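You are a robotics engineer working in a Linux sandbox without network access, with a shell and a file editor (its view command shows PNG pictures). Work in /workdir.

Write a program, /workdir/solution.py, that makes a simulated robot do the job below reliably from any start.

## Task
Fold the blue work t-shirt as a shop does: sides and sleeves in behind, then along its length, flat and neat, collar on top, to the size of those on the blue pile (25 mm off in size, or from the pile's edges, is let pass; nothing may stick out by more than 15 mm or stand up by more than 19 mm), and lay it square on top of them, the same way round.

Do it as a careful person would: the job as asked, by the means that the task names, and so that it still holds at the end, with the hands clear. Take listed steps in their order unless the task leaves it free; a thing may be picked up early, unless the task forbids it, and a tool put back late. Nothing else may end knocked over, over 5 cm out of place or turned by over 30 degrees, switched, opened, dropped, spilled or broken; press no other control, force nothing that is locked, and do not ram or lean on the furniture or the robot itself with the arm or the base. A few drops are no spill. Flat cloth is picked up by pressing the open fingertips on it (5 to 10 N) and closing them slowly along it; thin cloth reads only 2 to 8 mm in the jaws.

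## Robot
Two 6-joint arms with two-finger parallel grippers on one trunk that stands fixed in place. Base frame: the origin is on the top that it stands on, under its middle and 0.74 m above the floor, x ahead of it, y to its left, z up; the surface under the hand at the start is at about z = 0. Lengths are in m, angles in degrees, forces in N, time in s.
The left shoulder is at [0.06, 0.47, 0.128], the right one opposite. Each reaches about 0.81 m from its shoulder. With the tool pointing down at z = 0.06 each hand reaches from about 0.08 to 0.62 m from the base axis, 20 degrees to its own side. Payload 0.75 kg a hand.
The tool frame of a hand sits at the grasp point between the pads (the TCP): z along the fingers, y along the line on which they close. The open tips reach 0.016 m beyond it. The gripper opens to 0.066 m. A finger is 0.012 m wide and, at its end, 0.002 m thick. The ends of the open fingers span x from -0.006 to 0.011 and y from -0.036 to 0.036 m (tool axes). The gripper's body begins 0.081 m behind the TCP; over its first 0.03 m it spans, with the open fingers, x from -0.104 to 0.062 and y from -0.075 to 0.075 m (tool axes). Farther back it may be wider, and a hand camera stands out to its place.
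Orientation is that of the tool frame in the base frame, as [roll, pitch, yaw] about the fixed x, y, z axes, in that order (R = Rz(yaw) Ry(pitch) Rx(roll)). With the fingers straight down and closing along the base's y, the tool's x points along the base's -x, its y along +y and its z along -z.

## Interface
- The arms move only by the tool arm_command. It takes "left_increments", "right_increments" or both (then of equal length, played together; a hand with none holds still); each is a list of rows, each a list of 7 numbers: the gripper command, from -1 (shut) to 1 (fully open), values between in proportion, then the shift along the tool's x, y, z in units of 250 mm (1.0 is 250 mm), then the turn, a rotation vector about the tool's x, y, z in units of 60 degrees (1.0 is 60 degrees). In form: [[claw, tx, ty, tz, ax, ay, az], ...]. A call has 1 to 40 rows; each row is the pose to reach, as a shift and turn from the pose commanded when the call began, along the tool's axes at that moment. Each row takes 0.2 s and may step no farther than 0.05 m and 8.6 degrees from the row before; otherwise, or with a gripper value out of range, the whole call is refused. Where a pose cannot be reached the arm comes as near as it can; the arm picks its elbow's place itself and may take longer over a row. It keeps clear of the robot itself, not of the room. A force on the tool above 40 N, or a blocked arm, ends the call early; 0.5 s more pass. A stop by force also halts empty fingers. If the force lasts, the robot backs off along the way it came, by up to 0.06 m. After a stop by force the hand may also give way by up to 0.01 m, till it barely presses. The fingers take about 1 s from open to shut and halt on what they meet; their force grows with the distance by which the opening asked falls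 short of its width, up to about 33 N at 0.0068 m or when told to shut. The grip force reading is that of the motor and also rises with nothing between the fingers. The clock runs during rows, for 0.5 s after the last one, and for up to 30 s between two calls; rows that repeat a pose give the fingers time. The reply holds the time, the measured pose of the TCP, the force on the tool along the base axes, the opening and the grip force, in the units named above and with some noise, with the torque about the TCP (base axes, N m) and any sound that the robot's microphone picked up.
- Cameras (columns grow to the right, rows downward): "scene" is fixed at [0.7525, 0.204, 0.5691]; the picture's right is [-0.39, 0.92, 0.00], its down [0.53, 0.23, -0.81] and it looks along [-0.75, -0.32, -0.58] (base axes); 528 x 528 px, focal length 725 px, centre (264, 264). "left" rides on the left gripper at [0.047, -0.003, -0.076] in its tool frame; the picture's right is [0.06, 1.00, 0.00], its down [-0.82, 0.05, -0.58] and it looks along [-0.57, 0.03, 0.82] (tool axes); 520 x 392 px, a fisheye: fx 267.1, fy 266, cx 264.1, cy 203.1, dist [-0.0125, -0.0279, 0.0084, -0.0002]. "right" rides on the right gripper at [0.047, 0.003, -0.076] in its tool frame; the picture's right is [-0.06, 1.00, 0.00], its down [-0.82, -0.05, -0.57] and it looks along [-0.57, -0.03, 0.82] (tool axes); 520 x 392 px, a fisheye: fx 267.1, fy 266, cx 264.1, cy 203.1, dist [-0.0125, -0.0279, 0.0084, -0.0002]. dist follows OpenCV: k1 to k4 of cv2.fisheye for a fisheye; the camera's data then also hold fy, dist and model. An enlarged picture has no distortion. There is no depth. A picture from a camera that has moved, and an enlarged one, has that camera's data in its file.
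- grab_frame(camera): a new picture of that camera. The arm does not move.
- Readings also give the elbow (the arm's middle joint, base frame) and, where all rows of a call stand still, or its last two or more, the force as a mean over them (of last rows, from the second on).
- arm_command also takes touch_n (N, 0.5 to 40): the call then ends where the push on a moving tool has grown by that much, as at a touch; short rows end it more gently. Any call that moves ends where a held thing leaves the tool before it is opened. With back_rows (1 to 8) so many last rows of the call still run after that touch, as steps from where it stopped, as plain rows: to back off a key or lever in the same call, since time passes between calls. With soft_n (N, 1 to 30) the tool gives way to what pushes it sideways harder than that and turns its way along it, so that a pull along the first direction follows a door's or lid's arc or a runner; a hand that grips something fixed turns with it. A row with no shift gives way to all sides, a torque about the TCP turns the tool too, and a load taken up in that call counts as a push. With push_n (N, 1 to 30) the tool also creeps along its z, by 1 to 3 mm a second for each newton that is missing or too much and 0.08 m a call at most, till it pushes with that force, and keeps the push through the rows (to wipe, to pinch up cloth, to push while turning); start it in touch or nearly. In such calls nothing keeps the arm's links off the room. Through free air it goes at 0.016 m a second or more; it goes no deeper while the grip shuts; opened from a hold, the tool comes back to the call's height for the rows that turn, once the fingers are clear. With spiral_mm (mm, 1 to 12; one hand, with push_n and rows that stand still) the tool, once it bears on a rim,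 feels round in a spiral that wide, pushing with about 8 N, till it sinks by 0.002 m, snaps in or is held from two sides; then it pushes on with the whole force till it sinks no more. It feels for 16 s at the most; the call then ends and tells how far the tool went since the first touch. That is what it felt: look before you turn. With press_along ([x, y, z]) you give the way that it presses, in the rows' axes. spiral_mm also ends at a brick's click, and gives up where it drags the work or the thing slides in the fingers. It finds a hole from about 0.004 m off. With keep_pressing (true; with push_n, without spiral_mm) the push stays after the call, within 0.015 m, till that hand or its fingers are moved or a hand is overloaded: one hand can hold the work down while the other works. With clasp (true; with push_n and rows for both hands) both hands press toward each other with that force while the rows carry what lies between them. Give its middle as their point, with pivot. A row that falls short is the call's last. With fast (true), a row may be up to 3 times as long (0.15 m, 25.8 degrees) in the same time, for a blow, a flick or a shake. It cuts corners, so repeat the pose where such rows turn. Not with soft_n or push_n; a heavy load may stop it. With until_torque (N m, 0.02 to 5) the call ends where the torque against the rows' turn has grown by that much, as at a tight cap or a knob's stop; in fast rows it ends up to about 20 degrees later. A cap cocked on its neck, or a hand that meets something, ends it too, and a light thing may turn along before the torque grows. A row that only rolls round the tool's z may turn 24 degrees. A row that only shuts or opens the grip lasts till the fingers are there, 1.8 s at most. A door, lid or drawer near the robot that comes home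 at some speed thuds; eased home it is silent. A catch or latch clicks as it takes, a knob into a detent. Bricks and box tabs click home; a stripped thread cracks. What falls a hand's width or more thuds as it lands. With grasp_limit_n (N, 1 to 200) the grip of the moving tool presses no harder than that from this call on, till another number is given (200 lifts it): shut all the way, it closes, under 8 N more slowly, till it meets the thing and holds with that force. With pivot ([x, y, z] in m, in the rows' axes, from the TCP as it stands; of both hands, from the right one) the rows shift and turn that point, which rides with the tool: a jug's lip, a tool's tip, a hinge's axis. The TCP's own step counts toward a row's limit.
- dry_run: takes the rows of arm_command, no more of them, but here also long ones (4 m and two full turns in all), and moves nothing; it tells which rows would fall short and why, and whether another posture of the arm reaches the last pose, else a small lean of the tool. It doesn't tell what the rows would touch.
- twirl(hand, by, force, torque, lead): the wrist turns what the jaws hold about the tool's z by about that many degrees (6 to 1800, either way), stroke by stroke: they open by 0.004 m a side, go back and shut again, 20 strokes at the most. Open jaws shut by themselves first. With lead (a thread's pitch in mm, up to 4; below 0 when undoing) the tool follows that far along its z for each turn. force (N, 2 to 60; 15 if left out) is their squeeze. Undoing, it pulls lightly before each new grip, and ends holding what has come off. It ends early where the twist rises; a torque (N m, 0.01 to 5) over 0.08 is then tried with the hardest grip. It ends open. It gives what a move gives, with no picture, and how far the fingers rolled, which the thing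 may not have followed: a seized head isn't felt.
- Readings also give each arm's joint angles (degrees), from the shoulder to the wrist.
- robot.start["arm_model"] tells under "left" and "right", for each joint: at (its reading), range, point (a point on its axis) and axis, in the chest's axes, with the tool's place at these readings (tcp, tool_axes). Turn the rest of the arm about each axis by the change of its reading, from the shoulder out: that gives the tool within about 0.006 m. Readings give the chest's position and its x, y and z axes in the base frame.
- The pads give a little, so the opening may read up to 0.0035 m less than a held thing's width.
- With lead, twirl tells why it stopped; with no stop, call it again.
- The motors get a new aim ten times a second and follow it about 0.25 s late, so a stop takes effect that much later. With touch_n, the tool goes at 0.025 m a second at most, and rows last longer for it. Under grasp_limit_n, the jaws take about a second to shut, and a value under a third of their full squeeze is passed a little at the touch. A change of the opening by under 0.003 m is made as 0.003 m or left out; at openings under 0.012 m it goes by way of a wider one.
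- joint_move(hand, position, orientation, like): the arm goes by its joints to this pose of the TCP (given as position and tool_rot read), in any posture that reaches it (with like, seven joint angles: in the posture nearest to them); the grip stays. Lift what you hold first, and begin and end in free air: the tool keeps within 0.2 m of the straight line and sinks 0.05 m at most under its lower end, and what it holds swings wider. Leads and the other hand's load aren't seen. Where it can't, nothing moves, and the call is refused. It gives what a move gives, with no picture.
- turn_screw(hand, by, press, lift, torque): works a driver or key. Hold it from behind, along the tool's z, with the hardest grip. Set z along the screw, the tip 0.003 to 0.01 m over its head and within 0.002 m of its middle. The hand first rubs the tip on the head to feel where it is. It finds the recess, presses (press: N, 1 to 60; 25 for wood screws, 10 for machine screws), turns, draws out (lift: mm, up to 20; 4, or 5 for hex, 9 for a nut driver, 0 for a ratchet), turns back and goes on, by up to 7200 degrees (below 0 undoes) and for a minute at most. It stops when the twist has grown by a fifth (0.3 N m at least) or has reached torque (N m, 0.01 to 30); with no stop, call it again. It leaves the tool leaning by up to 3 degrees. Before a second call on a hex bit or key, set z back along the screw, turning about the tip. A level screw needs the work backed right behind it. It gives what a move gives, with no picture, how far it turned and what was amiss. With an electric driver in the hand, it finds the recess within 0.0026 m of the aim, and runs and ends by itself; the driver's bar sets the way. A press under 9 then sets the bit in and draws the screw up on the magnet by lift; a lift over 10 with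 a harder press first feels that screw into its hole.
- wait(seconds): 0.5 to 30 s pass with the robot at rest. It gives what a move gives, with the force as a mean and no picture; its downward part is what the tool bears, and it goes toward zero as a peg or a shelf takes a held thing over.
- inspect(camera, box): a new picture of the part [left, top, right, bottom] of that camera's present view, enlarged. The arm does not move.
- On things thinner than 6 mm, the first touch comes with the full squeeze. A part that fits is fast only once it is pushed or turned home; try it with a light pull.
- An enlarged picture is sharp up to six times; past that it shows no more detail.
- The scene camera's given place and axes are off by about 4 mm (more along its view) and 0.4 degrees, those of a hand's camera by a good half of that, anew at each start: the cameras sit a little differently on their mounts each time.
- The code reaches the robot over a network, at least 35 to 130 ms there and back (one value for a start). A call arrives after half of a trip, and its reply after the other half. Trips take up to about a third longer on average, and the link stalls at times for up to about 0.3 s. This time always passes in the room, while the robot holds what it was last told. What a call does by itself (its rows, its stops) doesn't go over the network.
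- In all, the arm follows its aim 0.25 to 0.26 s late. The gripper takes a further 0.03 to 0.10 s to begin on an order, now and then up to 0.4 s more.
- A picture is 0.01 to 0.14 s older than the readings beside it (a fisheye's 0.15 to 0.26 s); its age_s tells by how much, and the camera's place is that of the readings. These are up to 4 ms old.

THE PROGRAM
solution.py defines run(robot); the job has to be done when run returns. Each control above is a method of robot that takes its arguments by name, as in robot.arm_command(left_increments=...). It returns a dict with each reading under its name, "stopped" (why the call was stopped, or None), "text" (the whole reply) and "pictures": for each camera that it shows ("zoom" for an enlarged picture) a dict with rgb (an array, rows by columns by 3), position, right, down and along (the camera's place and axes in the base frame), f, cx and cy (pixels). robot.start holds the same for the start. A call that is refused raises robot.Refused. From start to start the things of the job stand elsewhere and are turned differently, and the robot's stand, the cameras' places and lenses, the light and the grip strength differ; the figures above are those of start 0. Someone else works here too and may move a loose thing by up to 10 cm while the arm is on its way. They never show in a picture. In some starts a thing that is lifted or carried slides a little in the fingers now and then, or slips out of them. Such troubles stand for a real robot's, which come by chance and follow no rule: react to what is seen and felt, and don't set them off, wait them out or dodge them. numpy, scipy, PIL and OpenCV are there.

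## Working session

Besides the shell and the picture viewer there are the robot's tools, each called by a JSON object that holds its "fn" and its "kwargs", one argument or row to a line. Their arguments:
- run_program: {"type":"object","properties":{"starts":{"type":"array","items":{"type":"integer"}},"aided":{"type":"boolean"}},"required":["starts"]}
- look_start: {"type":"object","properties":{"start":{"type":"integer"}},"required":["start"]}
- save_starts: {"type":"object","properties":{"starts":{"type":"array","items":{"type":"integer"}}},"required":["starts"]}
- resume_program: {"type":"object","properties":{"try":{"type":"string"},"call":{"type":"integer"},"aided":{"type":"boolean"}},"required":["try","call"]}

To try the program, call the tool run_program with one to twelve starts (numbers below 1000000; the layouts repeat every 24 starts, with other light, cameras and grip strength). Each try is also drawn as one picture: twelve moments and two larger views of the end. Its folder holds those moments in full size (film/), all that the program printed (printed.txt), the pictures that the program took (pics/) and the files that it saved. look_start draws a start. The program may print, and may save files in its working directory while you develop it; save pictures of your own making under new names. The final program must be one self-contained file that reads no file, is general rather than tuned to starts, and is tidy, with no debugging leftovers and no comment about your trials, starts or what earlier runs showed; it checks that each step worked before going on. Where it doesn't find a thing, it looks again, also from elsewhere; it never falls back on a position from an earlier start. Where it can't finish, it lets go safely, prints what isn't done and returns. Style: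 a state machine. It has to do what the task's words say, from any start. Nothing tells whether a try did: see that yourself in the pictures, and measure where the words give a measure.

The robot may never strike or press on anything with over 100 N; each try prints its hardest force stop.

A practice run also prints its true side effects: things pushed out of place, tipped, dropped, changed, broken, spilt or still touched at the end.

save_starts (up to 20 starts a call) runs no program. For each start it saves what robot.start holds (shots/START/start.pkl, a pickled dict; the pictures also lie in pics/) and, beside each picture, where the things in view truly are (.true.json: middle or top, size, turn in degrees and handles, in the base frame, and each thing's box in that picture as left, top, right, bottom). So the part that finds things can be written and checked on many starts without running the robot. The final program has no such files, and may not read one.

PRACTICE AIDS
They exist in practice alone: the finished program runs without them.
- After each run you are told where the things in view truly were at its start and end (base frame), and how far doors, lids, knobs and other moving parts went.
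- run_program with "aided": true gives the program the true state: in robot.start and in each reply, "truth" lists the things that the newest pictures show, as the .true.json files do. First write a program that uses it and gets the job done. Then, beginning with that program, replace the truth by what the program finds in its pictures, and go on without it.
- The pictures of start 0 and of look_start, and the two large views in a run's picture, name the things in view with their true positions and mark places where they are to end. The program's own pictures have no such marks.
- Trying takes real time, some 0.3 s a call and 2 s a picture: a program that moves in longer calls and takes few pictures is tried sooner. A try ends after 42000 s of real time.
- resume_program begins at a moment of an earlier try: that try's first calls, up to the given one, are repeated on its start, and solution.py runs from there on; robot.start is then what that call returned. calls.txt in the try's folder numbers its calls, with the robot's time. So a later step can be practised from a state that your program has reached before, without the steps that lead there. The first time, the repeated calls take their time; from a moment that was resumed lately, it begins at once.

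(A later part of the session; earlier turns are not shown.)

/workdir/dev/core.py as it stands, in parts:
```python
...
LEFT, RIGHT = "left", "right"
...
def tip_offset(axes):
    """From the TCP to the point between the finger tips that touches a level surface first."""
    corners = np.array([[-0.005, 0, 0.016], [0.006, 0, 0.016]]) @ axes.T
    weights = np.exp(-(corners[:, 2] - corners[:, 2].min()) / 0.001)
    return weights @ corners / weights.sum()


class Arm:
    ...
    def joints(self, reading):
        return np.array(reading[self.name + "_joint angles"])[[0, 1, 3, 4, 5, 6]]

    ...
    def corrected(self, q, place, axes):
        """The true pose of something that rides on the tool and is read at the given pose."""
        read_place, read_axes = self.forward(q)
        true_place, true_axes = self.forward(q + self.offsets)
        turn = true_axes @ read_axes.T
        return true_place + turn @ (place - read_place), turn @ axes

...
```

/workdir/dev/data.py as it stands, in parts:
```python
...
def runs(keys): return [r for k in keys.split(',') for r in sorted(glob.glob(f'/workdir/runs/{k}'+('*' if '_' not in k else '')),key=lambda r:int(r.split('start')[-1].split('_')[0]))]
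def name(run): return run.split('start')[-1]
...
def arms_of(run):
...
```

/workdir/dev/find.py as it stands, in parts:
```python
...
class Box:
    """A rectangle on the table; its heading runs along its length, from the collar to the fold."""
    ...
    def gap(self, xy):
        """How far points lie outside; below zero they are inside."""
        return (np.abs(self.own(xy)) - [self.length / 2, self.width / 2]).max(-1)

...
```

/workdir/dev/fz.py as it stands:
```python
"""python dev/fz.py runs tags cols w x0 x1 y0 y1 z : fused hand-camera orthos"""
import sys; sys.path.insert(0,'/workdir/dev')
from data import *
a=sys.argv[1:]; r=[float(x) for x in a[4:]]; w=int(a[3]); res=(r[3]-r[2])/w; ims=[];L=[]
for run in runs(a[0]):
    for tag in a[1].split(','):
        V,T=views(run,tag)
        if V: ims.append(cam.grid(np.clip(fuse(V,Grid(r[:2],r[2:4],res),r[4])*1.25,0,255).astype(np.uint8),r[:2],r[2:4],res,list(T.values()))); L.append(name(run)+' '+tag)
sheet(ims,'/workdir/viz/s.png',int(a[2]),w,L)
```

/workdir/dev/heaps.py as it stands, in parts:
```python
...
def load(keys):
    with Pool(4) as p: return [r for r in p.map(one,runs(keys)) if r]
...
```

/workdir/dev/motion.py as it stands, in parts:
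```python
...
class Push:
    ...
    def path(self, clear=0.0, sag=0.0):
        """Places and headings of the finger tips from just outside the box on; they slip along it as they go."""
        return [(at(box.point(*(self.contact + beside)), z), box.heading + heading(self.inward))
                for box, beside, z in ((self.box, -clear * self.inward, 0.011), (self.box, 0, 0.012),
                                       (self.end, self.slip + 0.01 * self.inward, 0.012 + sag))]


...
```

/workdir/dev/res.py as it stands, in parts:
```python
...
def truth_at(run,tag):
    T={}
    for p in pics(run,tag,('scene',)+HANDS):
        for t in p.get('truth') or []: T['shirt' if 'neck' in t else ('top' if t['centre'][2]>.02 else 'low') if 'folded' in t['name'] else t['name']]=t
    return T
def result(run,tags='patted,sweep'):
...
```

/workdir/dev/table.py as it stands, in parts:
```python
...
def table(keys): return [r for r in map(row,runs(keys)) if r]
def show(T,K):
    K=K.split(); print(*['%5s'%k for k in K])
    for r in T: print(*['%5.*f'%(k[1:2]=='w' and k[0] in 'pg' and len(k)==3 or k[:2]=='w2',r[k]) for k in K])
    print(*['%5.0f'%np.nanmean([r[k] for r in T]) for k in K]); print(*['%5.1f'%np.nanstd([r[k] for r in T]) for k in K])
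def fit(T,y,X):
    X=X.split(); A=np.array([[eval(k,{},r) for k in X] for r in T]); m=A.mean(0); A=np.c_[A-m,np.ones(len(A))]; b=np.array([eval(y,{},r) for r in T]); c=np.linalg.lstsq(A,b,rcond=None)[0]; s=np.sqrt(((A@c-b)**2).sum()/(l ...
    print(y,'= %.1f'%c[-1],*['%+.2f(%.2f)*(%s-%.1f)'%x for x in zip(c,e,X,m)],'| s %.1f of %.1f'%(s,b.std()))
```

View /workdir/viz/s.png

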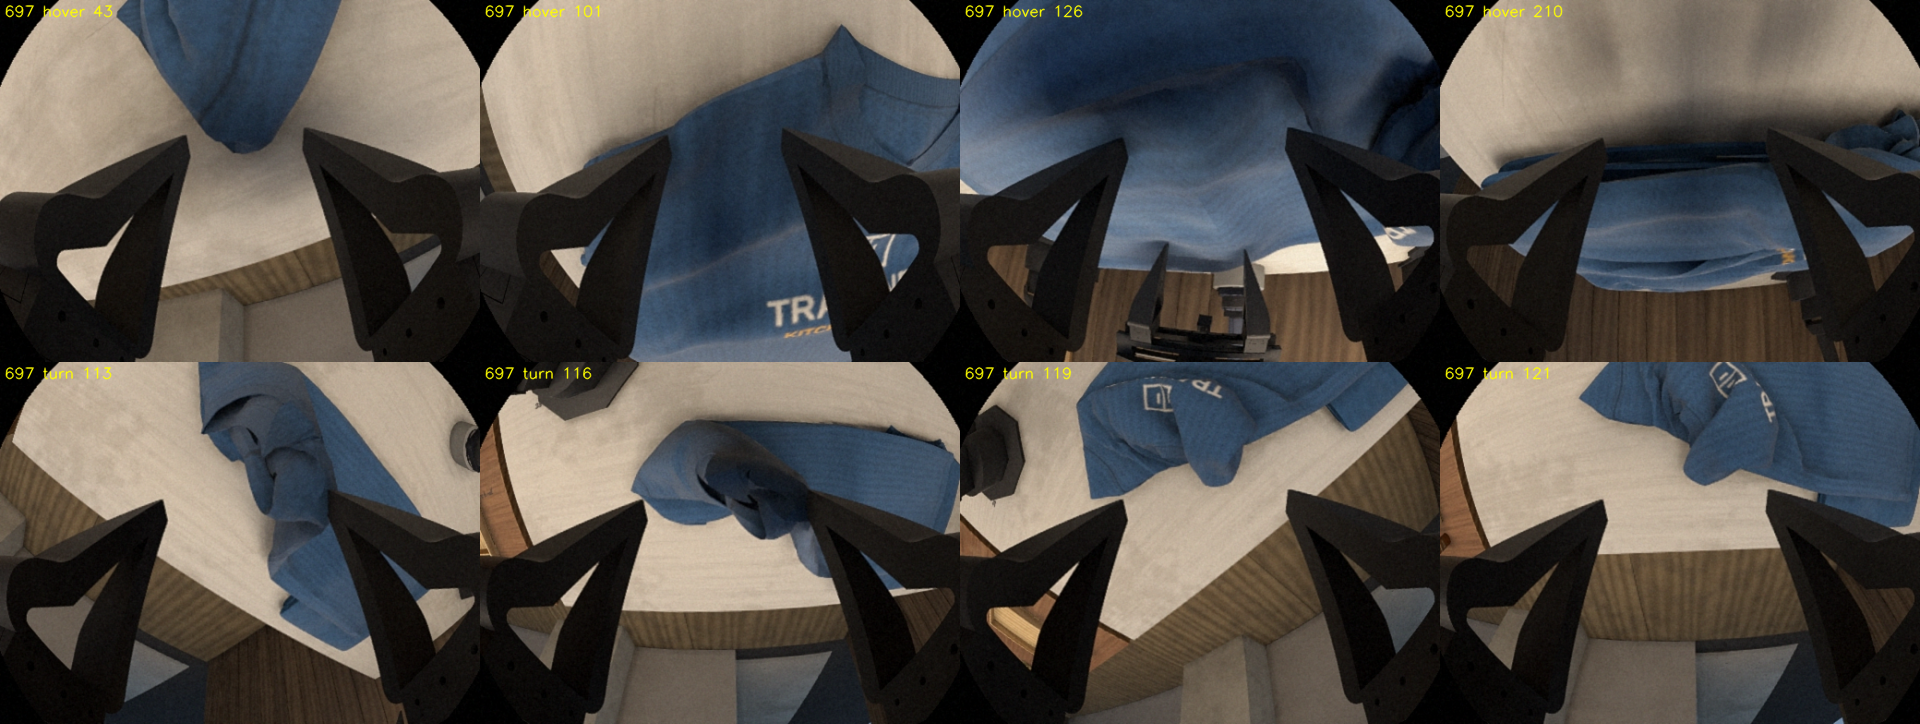

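```bash
cd /workdir && cat > /tmp/t.py <<'E'
import sys; sys.path.insert(0,'/workdir/dev')
from table import *
import res
T=[r for r in table('038') if r['n']!=697]
show(T,'n W R L C F top Nx Ny yaw hem far near sw mw shem regrip phalf il ir twl twr taut pwl pwr gwl gwr len')
for run in runs('038'):
    L=open(run+'/log.txt').read()
    w=[''.join(f'{h}{float(x)*1e3:.1f}' for h,x in re.findall(r'([LR])\[.*?\] F\[.*?\] w([\d.]+)',l) if float(x)<.012) for l in re.findall(r'\] (?:strip|lifted|ridge|regrip|layonpile|hang3) (.*)',L)]
    print(name(run),*re.findall('variant (.*)',L),*[x for x in w if x]); print('   ',res.result(run,'sweep').split('quad')[0],res.result(run,'sweep')[-9:]); print('   ',res.result(run,'after').split('quad')[0],res.result(run,'after')[-9:])
E
python /tmp/t.py; python dev/fz.py 038 after 4 440 .1 .6 -.11 .36 .05
```

```text
    n     W     R     L     C     F   top    Nx    Ny   yaw   hem   far  near    sw    mw  shem regrip phalf    il    ir   twl   twr  taut   pwl   pwr   gwl   gwr   len
  688   290   136   154   178   185    78  -164    13     5   291   122   128   250   262   263     0    64    72    60     5     3     3   6.3   7.0   5.9   5.9   349
  689   290   155   135   177   202    77  -133   -16     3   271   123   141   264   264   257     1    63    74    63     9    10     3   4.6   7.3   6.3   7.3   346
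  690   308   160   148   179   187    73  -158    -2     1   293   121   131   252   266   269     0    69    64    57     6     4     5   6.3   6.1   5.9   5.5   340
  691   301   138   163   183   184    70  -166    16     7   305   134   138   272   276   276     0    71    70    62    13    11     3   6.8   7.8   6.0   6.5   350
  692   291   140   151   178   190    71  -168     8     1   287   134   133   267   268   268     0    64    75    65     4     3     2   7.3   7.3   6.0   6.5   349
  693   294   155   139   179   194    69  -167    14     5   282   131   128   259   262   263     0    64    69    61    11     9     1   7.0   6.7   6.0   5.5   353
  694   303   156   146   181   186    72  -156   -11     2   290   121   142   263   266   256     1    70    65    57     6     3     2   7.2   6.7   6.7   6.5   356
  696   312   159   154   181   195    79  -151   -38     2   304   133   143   276   280   268     1    61    85    71     5     4     4   4.0   7.2   6.5   6.8   344
  698   306   155   151   173   187    73  -161    15     0   304   144   119   263   270   265     1    69    67    57     3     6     2   6.8   5.5   6.5   6.7   349
  699   300   150   150   183   183    72  -173    10     1   289   133   138   271   276   276     0    71    70    60    14     9     1   7.0   8.0   6.7   6.1   344
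  693   300   150   149   179   189    73  -160     1     3   292   130   134   264   269   266     0    67    71    61     8     6     3     6     7     6     6   348
  3.5   7.6   8.5   7.4   2.8   5.7   3.3  10.8  16.8   2.1  10.3   7.2   7.3   8.0   6.0   6.4   0.5   3.7   5.7   4.3   3.6   3.0   1.2   1.1   0.7   0.3   0.5   4.5
688 0.258 0.065 5 L6.3R7.0 L6.3R6.3 L5.9R5.9 L5.9R5.9
    sides -135|153 -134|149 -130|143 -129|136 len -178|185 N(-164,13) own (-134,-78)(-135,48)(-69,5)(-84,-4)  top 0.078
    sides -134|149 -135|150 -129|145 -129|136 len -180|184 N(-166,14) own (-134,-79)(-135,49)(-68,6)(-85,-3)  top 0.072
689 0.258 0.065 11 L4.6R7.3 L4.2R6.6 L4.2R6.6 L6.6R7.7 L6.3R7.3 L6.3R7.3
    sides -133|133 -154|131 -146|133 -133|132 len -177|202 N(-133,-16) own (-112,-85)(-93,1)(-61,-13)(-32,24)  top 0.077
    sides -139|133 -154|131 -146|135 -132|132 len -177|202 N(-133,-21) own (-113,-89)(-93,2)(-61,-13)(-33,24)   top 0.07
690 0.258 0.072 5 L6.3R6.1 L6.1R5.9 L5.9R5.5 L5.7R5.3
    sides -158|146 -155|138 -140|133 -130|129 len -179|187 N(-158,-2) own (-129,-73)(-132,57)(-81,-6)(-78,-41)  top 0.073
    sides -156|148 -153|138 -140|135 -130|129 len -181|187 N(-158,-2) own (-129,-73)(-132,57)(-81,-6)(-79,-42)   top 0.07
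691 0.258 0.072 13 L6.8R7.8 L6.5R7.0 L6.0R6.5 L6.0R6.2
    sides -138|160 -135|161 -132|151 -135|142 len -183|184 N(-166,16) own (-137,-62)(-130,93)(-79,5)(-87,-59)   top 0.07
    sides -139|158 -136|161 -132|153 -133|141 len -185|183 N(-169,15) own (-137,-62)(-130,94)(-79,5)(-88,-59)  top 0.067
692 0.268 0.065 5 L7.3R7.3 L6.7R6.7 L6.0R6.5 L5.3R6.5
    sides -139|150 -138|147 -133|140 -135|134 len -178|190 N(-167,7) own (-131,-73)(-127,46)(-96,34)(-83,-24)  top 0.071
    sides -141|150 -140|147 -135|142 -135|134 len -180|186 N(-167,6) own (-132,-75)(-127,45)(-96,34)(-83,-26)   top 0.07
693 0.268 0.065 11 L7.0R6.7 L6.5R6.2 L6.0R5.5 L5.3R5.5
    sides -149|138 -152|133 -141|128 -137|125 len -179|194 N(-167,13) own (-123,-90)(-131,19)(-87,19)(-84,15)  top 0.069
    sides -149|137 -152|135 -141|130 -138|125 len -179|194 N(-167,10) own (-123,-90)(-132,20)(-87,20)(-84,15)  top 0.069
694 0.268 0.072 5 L7.2R6.7 L7.2R5.0 L7.2R5.0 L7.0R6.7 L6.7R6.5 L6.7R6.2
    sides -152|146 -156|141 -143|135 -132|131 len -181|186 N(-156,-10) own (-133,-84)(-118,42)(-92,-1)(-68,-41)  top 0.072
    sides -152|146 -154|141 -143|135 -134|131 len -183|186 N(-157,-13) own (-134,-86)(-119,42)(-91,-1)(-68,-44)  top 0.074
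695 0.268 0.072 13 L6.3R8.0 L5.5R6.7 L5.3R6.5 L5.3R6.5
     
     
696 0.278 0.065 5 L4.0R7.2 L3.6R6.8 L3.6R6.8 L6.8R7.9 L6.5R6.8 L6.1R6.8
    sides -156|148 -152|137 -145|135 -132|133 len -181|195 N(-151,-37) own (-130,-107)(-145,46)(-113,0)(-39,-29)  top 0.079
    sides -152|150 -150|139 -145|137 -132|133 len -185|194 N(-150,-37) own (-131,-109)(-146,48)(-112,2)(-40,-28)  top 0.075
697 0.278 0.065 11 L1.9R6.7 L1.9R6.3 L1.9R6.3 L3.3R7.0 L3.3R7.0 L3.3R7.0
    sides -167|129 -150|145 -136|158 -130|135 len -223|168 N(-186,-155) own (-4,-20)(-72,144)(-172,-149)(-114,-144)  top 0.094
    sides -173|129 -160|145 -144|160 -130|135 len -223|164 N(-187,-155) own (-8,-25)(-71,143)(-172,-149)(-115,-145)  top 0.086
698 0.278 0.072 5 L6.8R5.5 L6.7R5.1 L6.7R5.1 L6.7R7.2 L6.5R6.7 L6.5R6.7
    sides -154|149 -146|149 -132|145 -130|139 len -173|187 N(-160,15) own (-148,-107)(-132,48)(-81,19)(-71,-4)  top 0.073
    sides -154|149 -146|151 -134|147 -130|141 len -175|185 N(-160,13) own (-149,-109)(-133,49)(-81,20)(-71,-3)  top 0.073
699 0.278 0.072 13 L7.0R8.0 L6.7R6.7 L6.7R6.1 L6.4R6.1
    sides -150|150 -145|140 -140|133 -144|129 len -183|183 N(-172,10) own (-140,-73)(-132,51)(-82,42)(-78,-29)  top 0.072
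    sides -151|145 -148|137 -145|132 -145|130 len -185|182 N(-171,4) own (-140,-76)(-131,50)(-81,42)(-80,-36)  top 0.072
```

View /workdir/viz/s.png

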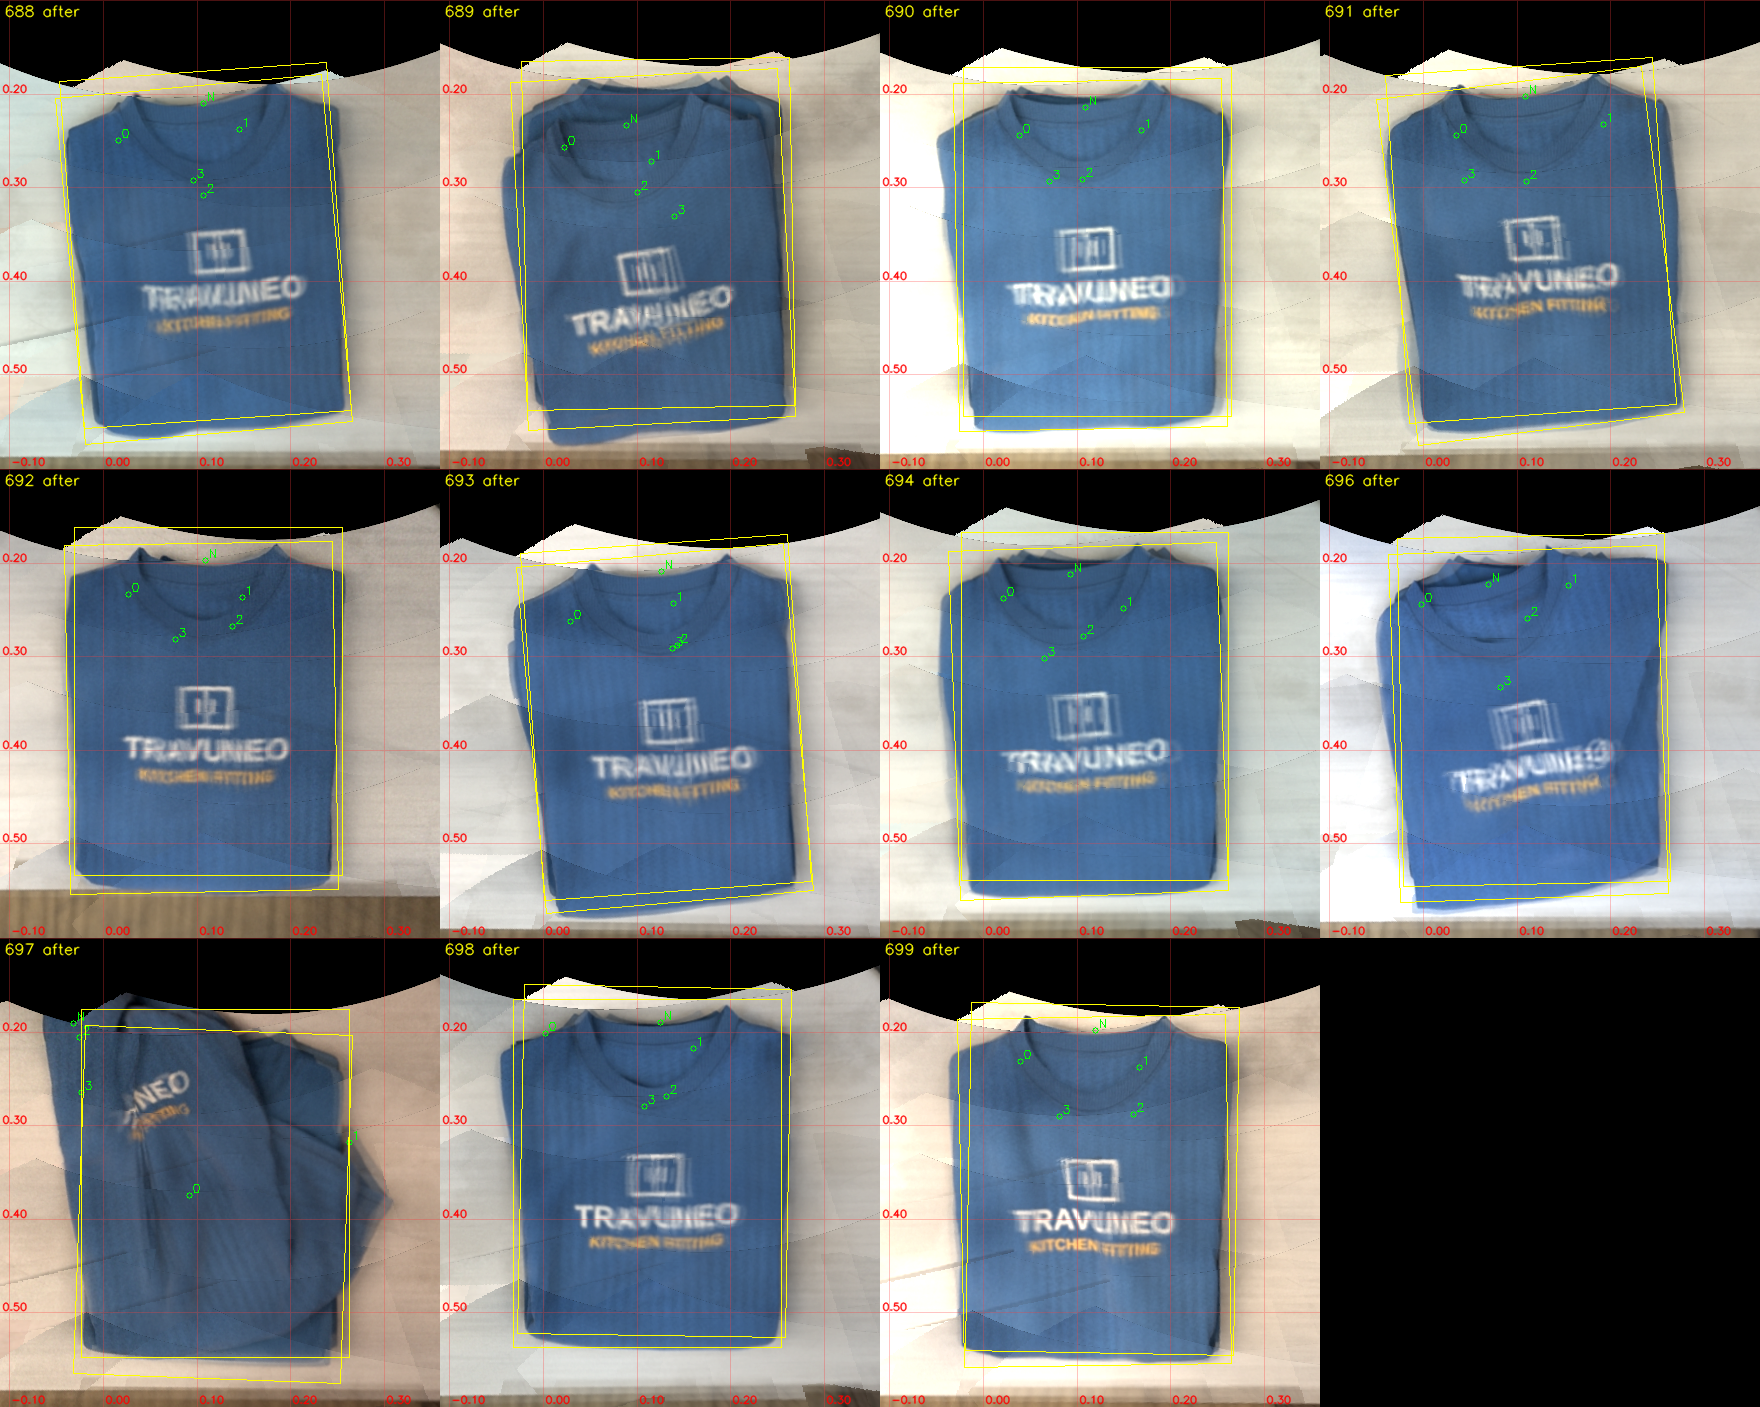

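```bash
cd /workdir && cat > dev/miss.py <<'E'
import sys; sys.path.insert(0,'/workdir/dev')
from table import *
from res import truth_at
R=[]
for run in runs(sys.argv[1]):
    H=pickle.load(open(run+'/hist.pkl','rb')); S=[q for n,t,q in H if t=='strip']
    if len(S)<4 or name(run)=='697': continue
    arms=arms_of(run); T=truth_at(run,'turn,takefold'); oc=np.array(T['shirt']['own_corners']); B=Box(T['top']['centre'][:2],T['top']['yaw']-90,.372,.286)
    def pose(q,h):
        a=arms[h]; p,A=a.corrected(a.joints(q),np.array(q[h+'_position']),Rotation.from_euler('xyz',q[h+'_tool_rot'],degrees=True).as_matrix()); return p+tip_offset(A),A
    k=[i for i,q in enumerate(S) if q['left_gripper_width']<.02][0]
    for h,c,s in((LEFT,1,1),(RIGHT,0,-1)):
        p0,_=pose(S[1],h); p1,A=pose(S[k-1],h); p2,A2=pose(S[k],h)
        R.append(dict(n=int(name(run)),h=int(h==RIGHT),pw1=S[k][h+'_gripper_width']*1e3,pw2=S[k+1][h+'_gripper_width']*1e3,edge=s*(oc[c,0]-p2[0])*1e3,gap=B.gap(p1[:2])*1e3,F=S[k-1][h+'_wrist_force'][2],F2=S[k][h+'_wrist_force'][2],Fy=S[k][h+'_wrist_force'][1],roll=np.degrees(A[2,1]*np.sign(A[1,1])),lean=np.degrees(np.arccos(-A[2,2])),z=p1[2]*1e3,z2=p2[2]*1e3,dx=(p2-p0)[0]*1e3,dy=(p1-p0)[1]*1e3,dy2=(p2-p1)[1]*1e3,G=S[k][h+'_gripper_force'],t=10*(S[k]['time_s']-S[k-1]['time_s'])))
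for h in(0,1):
    T=sorted([r for r in R if r['h']==h],key=lambda r:r['pw2']); show(T,'n pw1 pw2 edge gap F F2 Fy roll lean z z2 dx dy dy2 G t'); fit(T,'pw2*10','edge gap F roll lean G')
E
python dev/miss.py 035,036,037,038
```

```text
    n   pw1   pw2  edge   gap     F    F2    Fy  roll  lean     z    z2    dx    dy   dy2     G     t
  661   3.9   3.6   118    94    20    17    -9    -4    21     0    -2     8   -10    -1    10    55
  696   4.0   3.6    39    94    21    15    12    -7    28     8     4    17    -7     2    33    56
  655   4.2   3.9    73   106    13    12   -13    -3    20     8     7     7    -7    -3    29    31
  689   4.6   4.2    59    91    20    15    11    -4    27     9     8     7    -5    -1    33    25
  667   6.5   4.8    40    85    15    15   -13    -1    26     4     4     8   -10    -1    16    57
  673   6.7   5.2    43    79    15    14    -2    -0    27     1     1     7    -5     0    15    55
  657   6.1   5.3    48    74    16    11    10    -0    20     3     3     7    -5    -2    16    56
  683   6.2   5.5    27    70    18    14     0    -0    27     1     1     7    -6    -1    17    22
  695   6.3   5.5   -12    98    22    17   -13    -4    28     5     2    13   -11    -1    17    24
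  660   6.3   5.9     0    69    19    17     4    -1    21     3     3     7    -5    -0    25    55
  670   6.3   5.9    50    76    15    13   -10    -0    27     6     6     5    -4    -2    19    56
  666   6.2   6.0    55    87    18    16   -10    -1    27     4     3     5    -4    -1    23    55
  684   6.7   6.0    48    73    17    16    -9    -0    27     3     2     6    -3    -2    25    56
  680   6.5   6.1    36    68    15    11     9    -0    27     3     3     7    -5    -1    17    23
  687   6.1   6.1    47    84    15    12    10    -0    27     1     1     5    -7    -1    24    21
  690   6.3   6.1    39    96    20    17    -6    -3    27     5     5    11   -13    -2    22    24
  653   6.5   6.2    68    80    15    11     7    -0    21     3     3     4    -7    -1    17    56
  665   6.2   6.2    52    82    17    15    -8    -2    27     6     6     4    -6    -2    17    55
  682   6.7   6.2    29    78    21    16    13    -0    27     1     0    10    -8    -3    18    56
  686   6.4   6.2    21    84    20    19   -10    -1    27     4     4     7    -6    -1    18    24
  656   6.4   6.3    35    84    18    13    10    -0    21     1     0     6    -8    -0    18    21
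  678   7.0   6.3    42    81    22    17    12    -1    27     3     3    11   -10     0    19    22
  688   6.3   6.3    27    76    23    18    -5    -3    27     7     5    11   -12    -0    22    56
  659   6.4   6.4     6    39    15    14     3    -0    20     0     0     6    -8    -1    28    21
  662   6.7   6.4     6    98    20    16     5    -3    21     6     5     7   -10    -0    18    24
  654   6.8   6.5    10    76    12    12   -15    -2    20     5     4     7    -7    -2    13    56
  664   7.0   6.5    54    77    18    16   -14    -2    27     6     5     8    -9    -1    18    56
  669   6.5   6.5    24    79    16    14     4    -0    27     5     5     8    -6    -2    22    22
  685   6.5   6.5    45    85    20    18   -10    -2    27     4     3     6    -9    -3    20    56
  691   6.8   6.5    10    70    21    15    11    -1    27     4     4     8    -7    -2    18    56
  693   7.0   6.5    46    79    20    18   -12    -1    27     2     2     7    -8    -3    17    55
  663   7.5   6.7    29    82    21    18   -14    -1    21     4     4     9   -11    -3    16    56
  677   6.7   6.7    40    81    20    17    -6    -0    27     5     5    11    -9     0    18    56
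  679   7.0   6.7    56   105    16    12   -13    -4    27     8     7     7    -6    -1    18    28
  692   7.3   6.7    28    83    22    18    -2    -5    28     7     4    10   -10    -2    19    56
  698   6.8   6.7    45    84    22    17    10    -3    27     4     4     9    -6    -1    16    24
  699   7.0   6.7    37    89    20    18   -12    -0    27     1     1     8    -3    -2    16    55
  674   6.8   6.8    17    84    15    16   -10    -0    27     2     2     5   -10    -2    19    28
  668   7.6   6.9    60    78    17    12    10    -0    27     3     3     6    -7    -0    10    56
  652   7.4   7.0    61    76    15    11    13    -0    20     5     5     6    -4    -0    15    22
  675   7.4   7.0    41    87    15    16   -11    -0    27     2     2     8    -8    -1    19    56
  676   7.3   7.0    62    82    16    13   -10    -0    27     9     9     6    -9    -1    13    56
  681   7.7   7.1    30    77    21    17     9    -1    27     6     6     8   -10    -1    11    56
  694   7.2   7.2    63    85    20    15    11    -3    27     6     5    10    -7    -2    19    57
  671   7.8   7.6    42    81    18    14   -10    -0    27     3     3     6    -8    -1    17    55
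  675     7     6    40    82    18    15    -2    -1    25     4     4     8    -7    -1    19    44
 13.7   0.9   0.9  22.0  10.8   2.7   2.2   9.8   1.6   2.8   2.4   2.2   2.4   2.3   1.0   5.1  15.6
pw2*10 = 61.3 -0.10(0.05)*(edge-39.9) -0.01(0.13)*(gap-81.9) +0.44(0.49)*(F-18.1) +2.45(0.98)*(roll--1.5) +0.51(0.43)*(lean-25.5) -0.55(0.24)*(G-18.9) | s 7.2 of 9.0
    n   pw1   pw2  edge   gap     F    F2    Fy  roll  lean     z    z2    dx    dy   dy2     G     t
  661   3.9   3.9    92    94    20    18     5    -0    20    -3    -3     5     1     1    26    55
  673   4.4   4.4     9    72    17    15    -4    -0    18     6     6     5     3     2    33    55
  671   5.7   4.6    25    85    18    14    -2    -0    18     5     5     3     2     2    20    55
  674   4.9   4.6    10    72    15    14     5     0    18     2     2    -1    -3     1    33    28
  694   6.7   5.0    18    80    22    19     2     0    20     4     4     5     2     0    13    57
  698   5.5   5.1    17    76    20    19     1     0    20     3     2     3     2     2    21    24
  666   6.5   5.2    27    75    17    13     3     0    18     4     4     4     2     1    12    55
  676   6.2   5.9    36    79    16    13     4     0    24     5     6    -0     1     4    19    56
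  690   6.1   5.9    14    89    20    18     3     0    20     5     5    -1     0     3    18    24
  656   6.2   6.0    51    85    16    12    -8     0    20     1     1     3     3     4    21    21
  669   6.7   6.0    20    76    17    14     4     0    18     2     2     3     3     1    22    22
  686   6.2   6.0    19    81    21    17     2     0    18     7     6     1     0     3    17    24
  657   6.5   6.1    18    85    16    11    -3     0    20     4     4     4     0    -1    17    56
  652   6.6   6.2    34    81    14    13     8    -0    20     5     5     3     3     2    17    22
  655   6.5   6.2    23    48    13    11    -0    -0    20     3     2     3     3     1    19    31
  683   6.4   6.2    25    83    15    12    -5    -0    24     3     3     3     2     1    20    22
  693   6.7   6.2    10    81    20    18     5     0    24     3     3     5     3     3    20    55
  670   6.6   6.3    25    72    18    14    -0    -0    18     2     2     4     3     2    17    56
  688   7.0   6.3    27    77    22    19    -3    -0    24     5     5     7     3     0    16    56
  659   6.7   6.4    28    71    15    16     8     0    20     3     3     5     4     1    19    21
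  662   8.1   6.4    45    75    20    17    -5    -0    20     3     4     6     2     1    16    24
  681   6.9   6.4    46    73    21    20     6     0    24     1     2     9     5     0    22    56
  682   6.8   6.4    44    75    21    16    -4     0    18     3     3     1     0     3    14    56
  653   7.0   6.5    38    80    17    16     7     0    20     7     7     1    -0     2    14    56
  664   7.3   6.5    15    78    18    14     2    -0    18     6     6     3     2     3    23    56
  667   6.5   6.5    40    83    18    15     3     0    18     4     4     3     3     2    16    57
  678   6.6   6.5    47    80    21    20    -5     0    18     3     3     4     2     1    18    22
  684   7.3   6.5    23    77    17    14    -2     0    24     2     1     3     1    -1    14    56
  660   7.3   6.6    46    67    19    16    -4     0    20     3     3     6     4     2    16    55
  668   7.6   6.6    28    72    15    15     5    -0    18     4     4     4     3     4    10    56
  679   6.7   6.6    42    61    17    14     0    -0    24     1     1     2     2     1    22    28
  689   7.3   6.6     6    93    21    17    -6     0    24     3     3     4     3     1    22    25
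  665   7.4   6.7    28    84    15    14     2    -0    18     3     4     4     3     2     8    55
  680   6.8   6.7    27    74    15    14    -1    -0    24     3     3    -0     1     2    17    23
  687   7.0   6.7    44    80    16    17     1     0    24    -1    -1     6     3    -1    22    21
  692   7.3   6.7    16    76    20    19    -0     0    24     2     2     5     2    -1    15    56
  695   8.0   6.7    24   104    22    19    -2    -0    20     6     6     6     3     1    18    24
  699   8.0   6.7     6    86    21    19    -0     0    20     2     2     7     2    -1    22    55
  696   7.2   6.8     1    92    20    20     2     0    24     3     3     3     1     0    14    56
  654   7.6   7.0    29    76    15    16     6    -0    20     4     4     4     3    -0    10    56
  677   7.4   7.0    45    86    20    17     3     0    24     4     5     5     2     1    13    56
  691   7.8   7.0    35    82    20    17    -5     0    20     3     3     4     1    -1    10    56
  675   7.8   7.4    33    76    19    14    -6    -0    18     1     1     3     1     1    16    56
  663   8.3   7.5    26    76    19    16     6     0    20     1     1     4     2     1    14    56
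  685   7.6   7.6    30    87    20    16    -4    -0    24     3     3     3     1     1    15    56
  675     7     6    29    79    18    16     0     0    21     3     3     4     2     1    18    44
 13.7   0.9   0.8  15.7   8.9   2.5   2.5   4.3   0.2   2.5   1.9   1.9   2.0   1.3   1.3   5.0  15.6
pw2*10 = 62.5 -0.05(0.06)*(edge-28.7) -0.09(0.12)*(gap-79.0) +0.23(0.45)*(F-18.2) -1.33(5.74)*(roll-0.1) +0.94(0.39)*(lean-20.6) -0.90(0.19)*(G-17.8) | s 6.5 of 7.8
```

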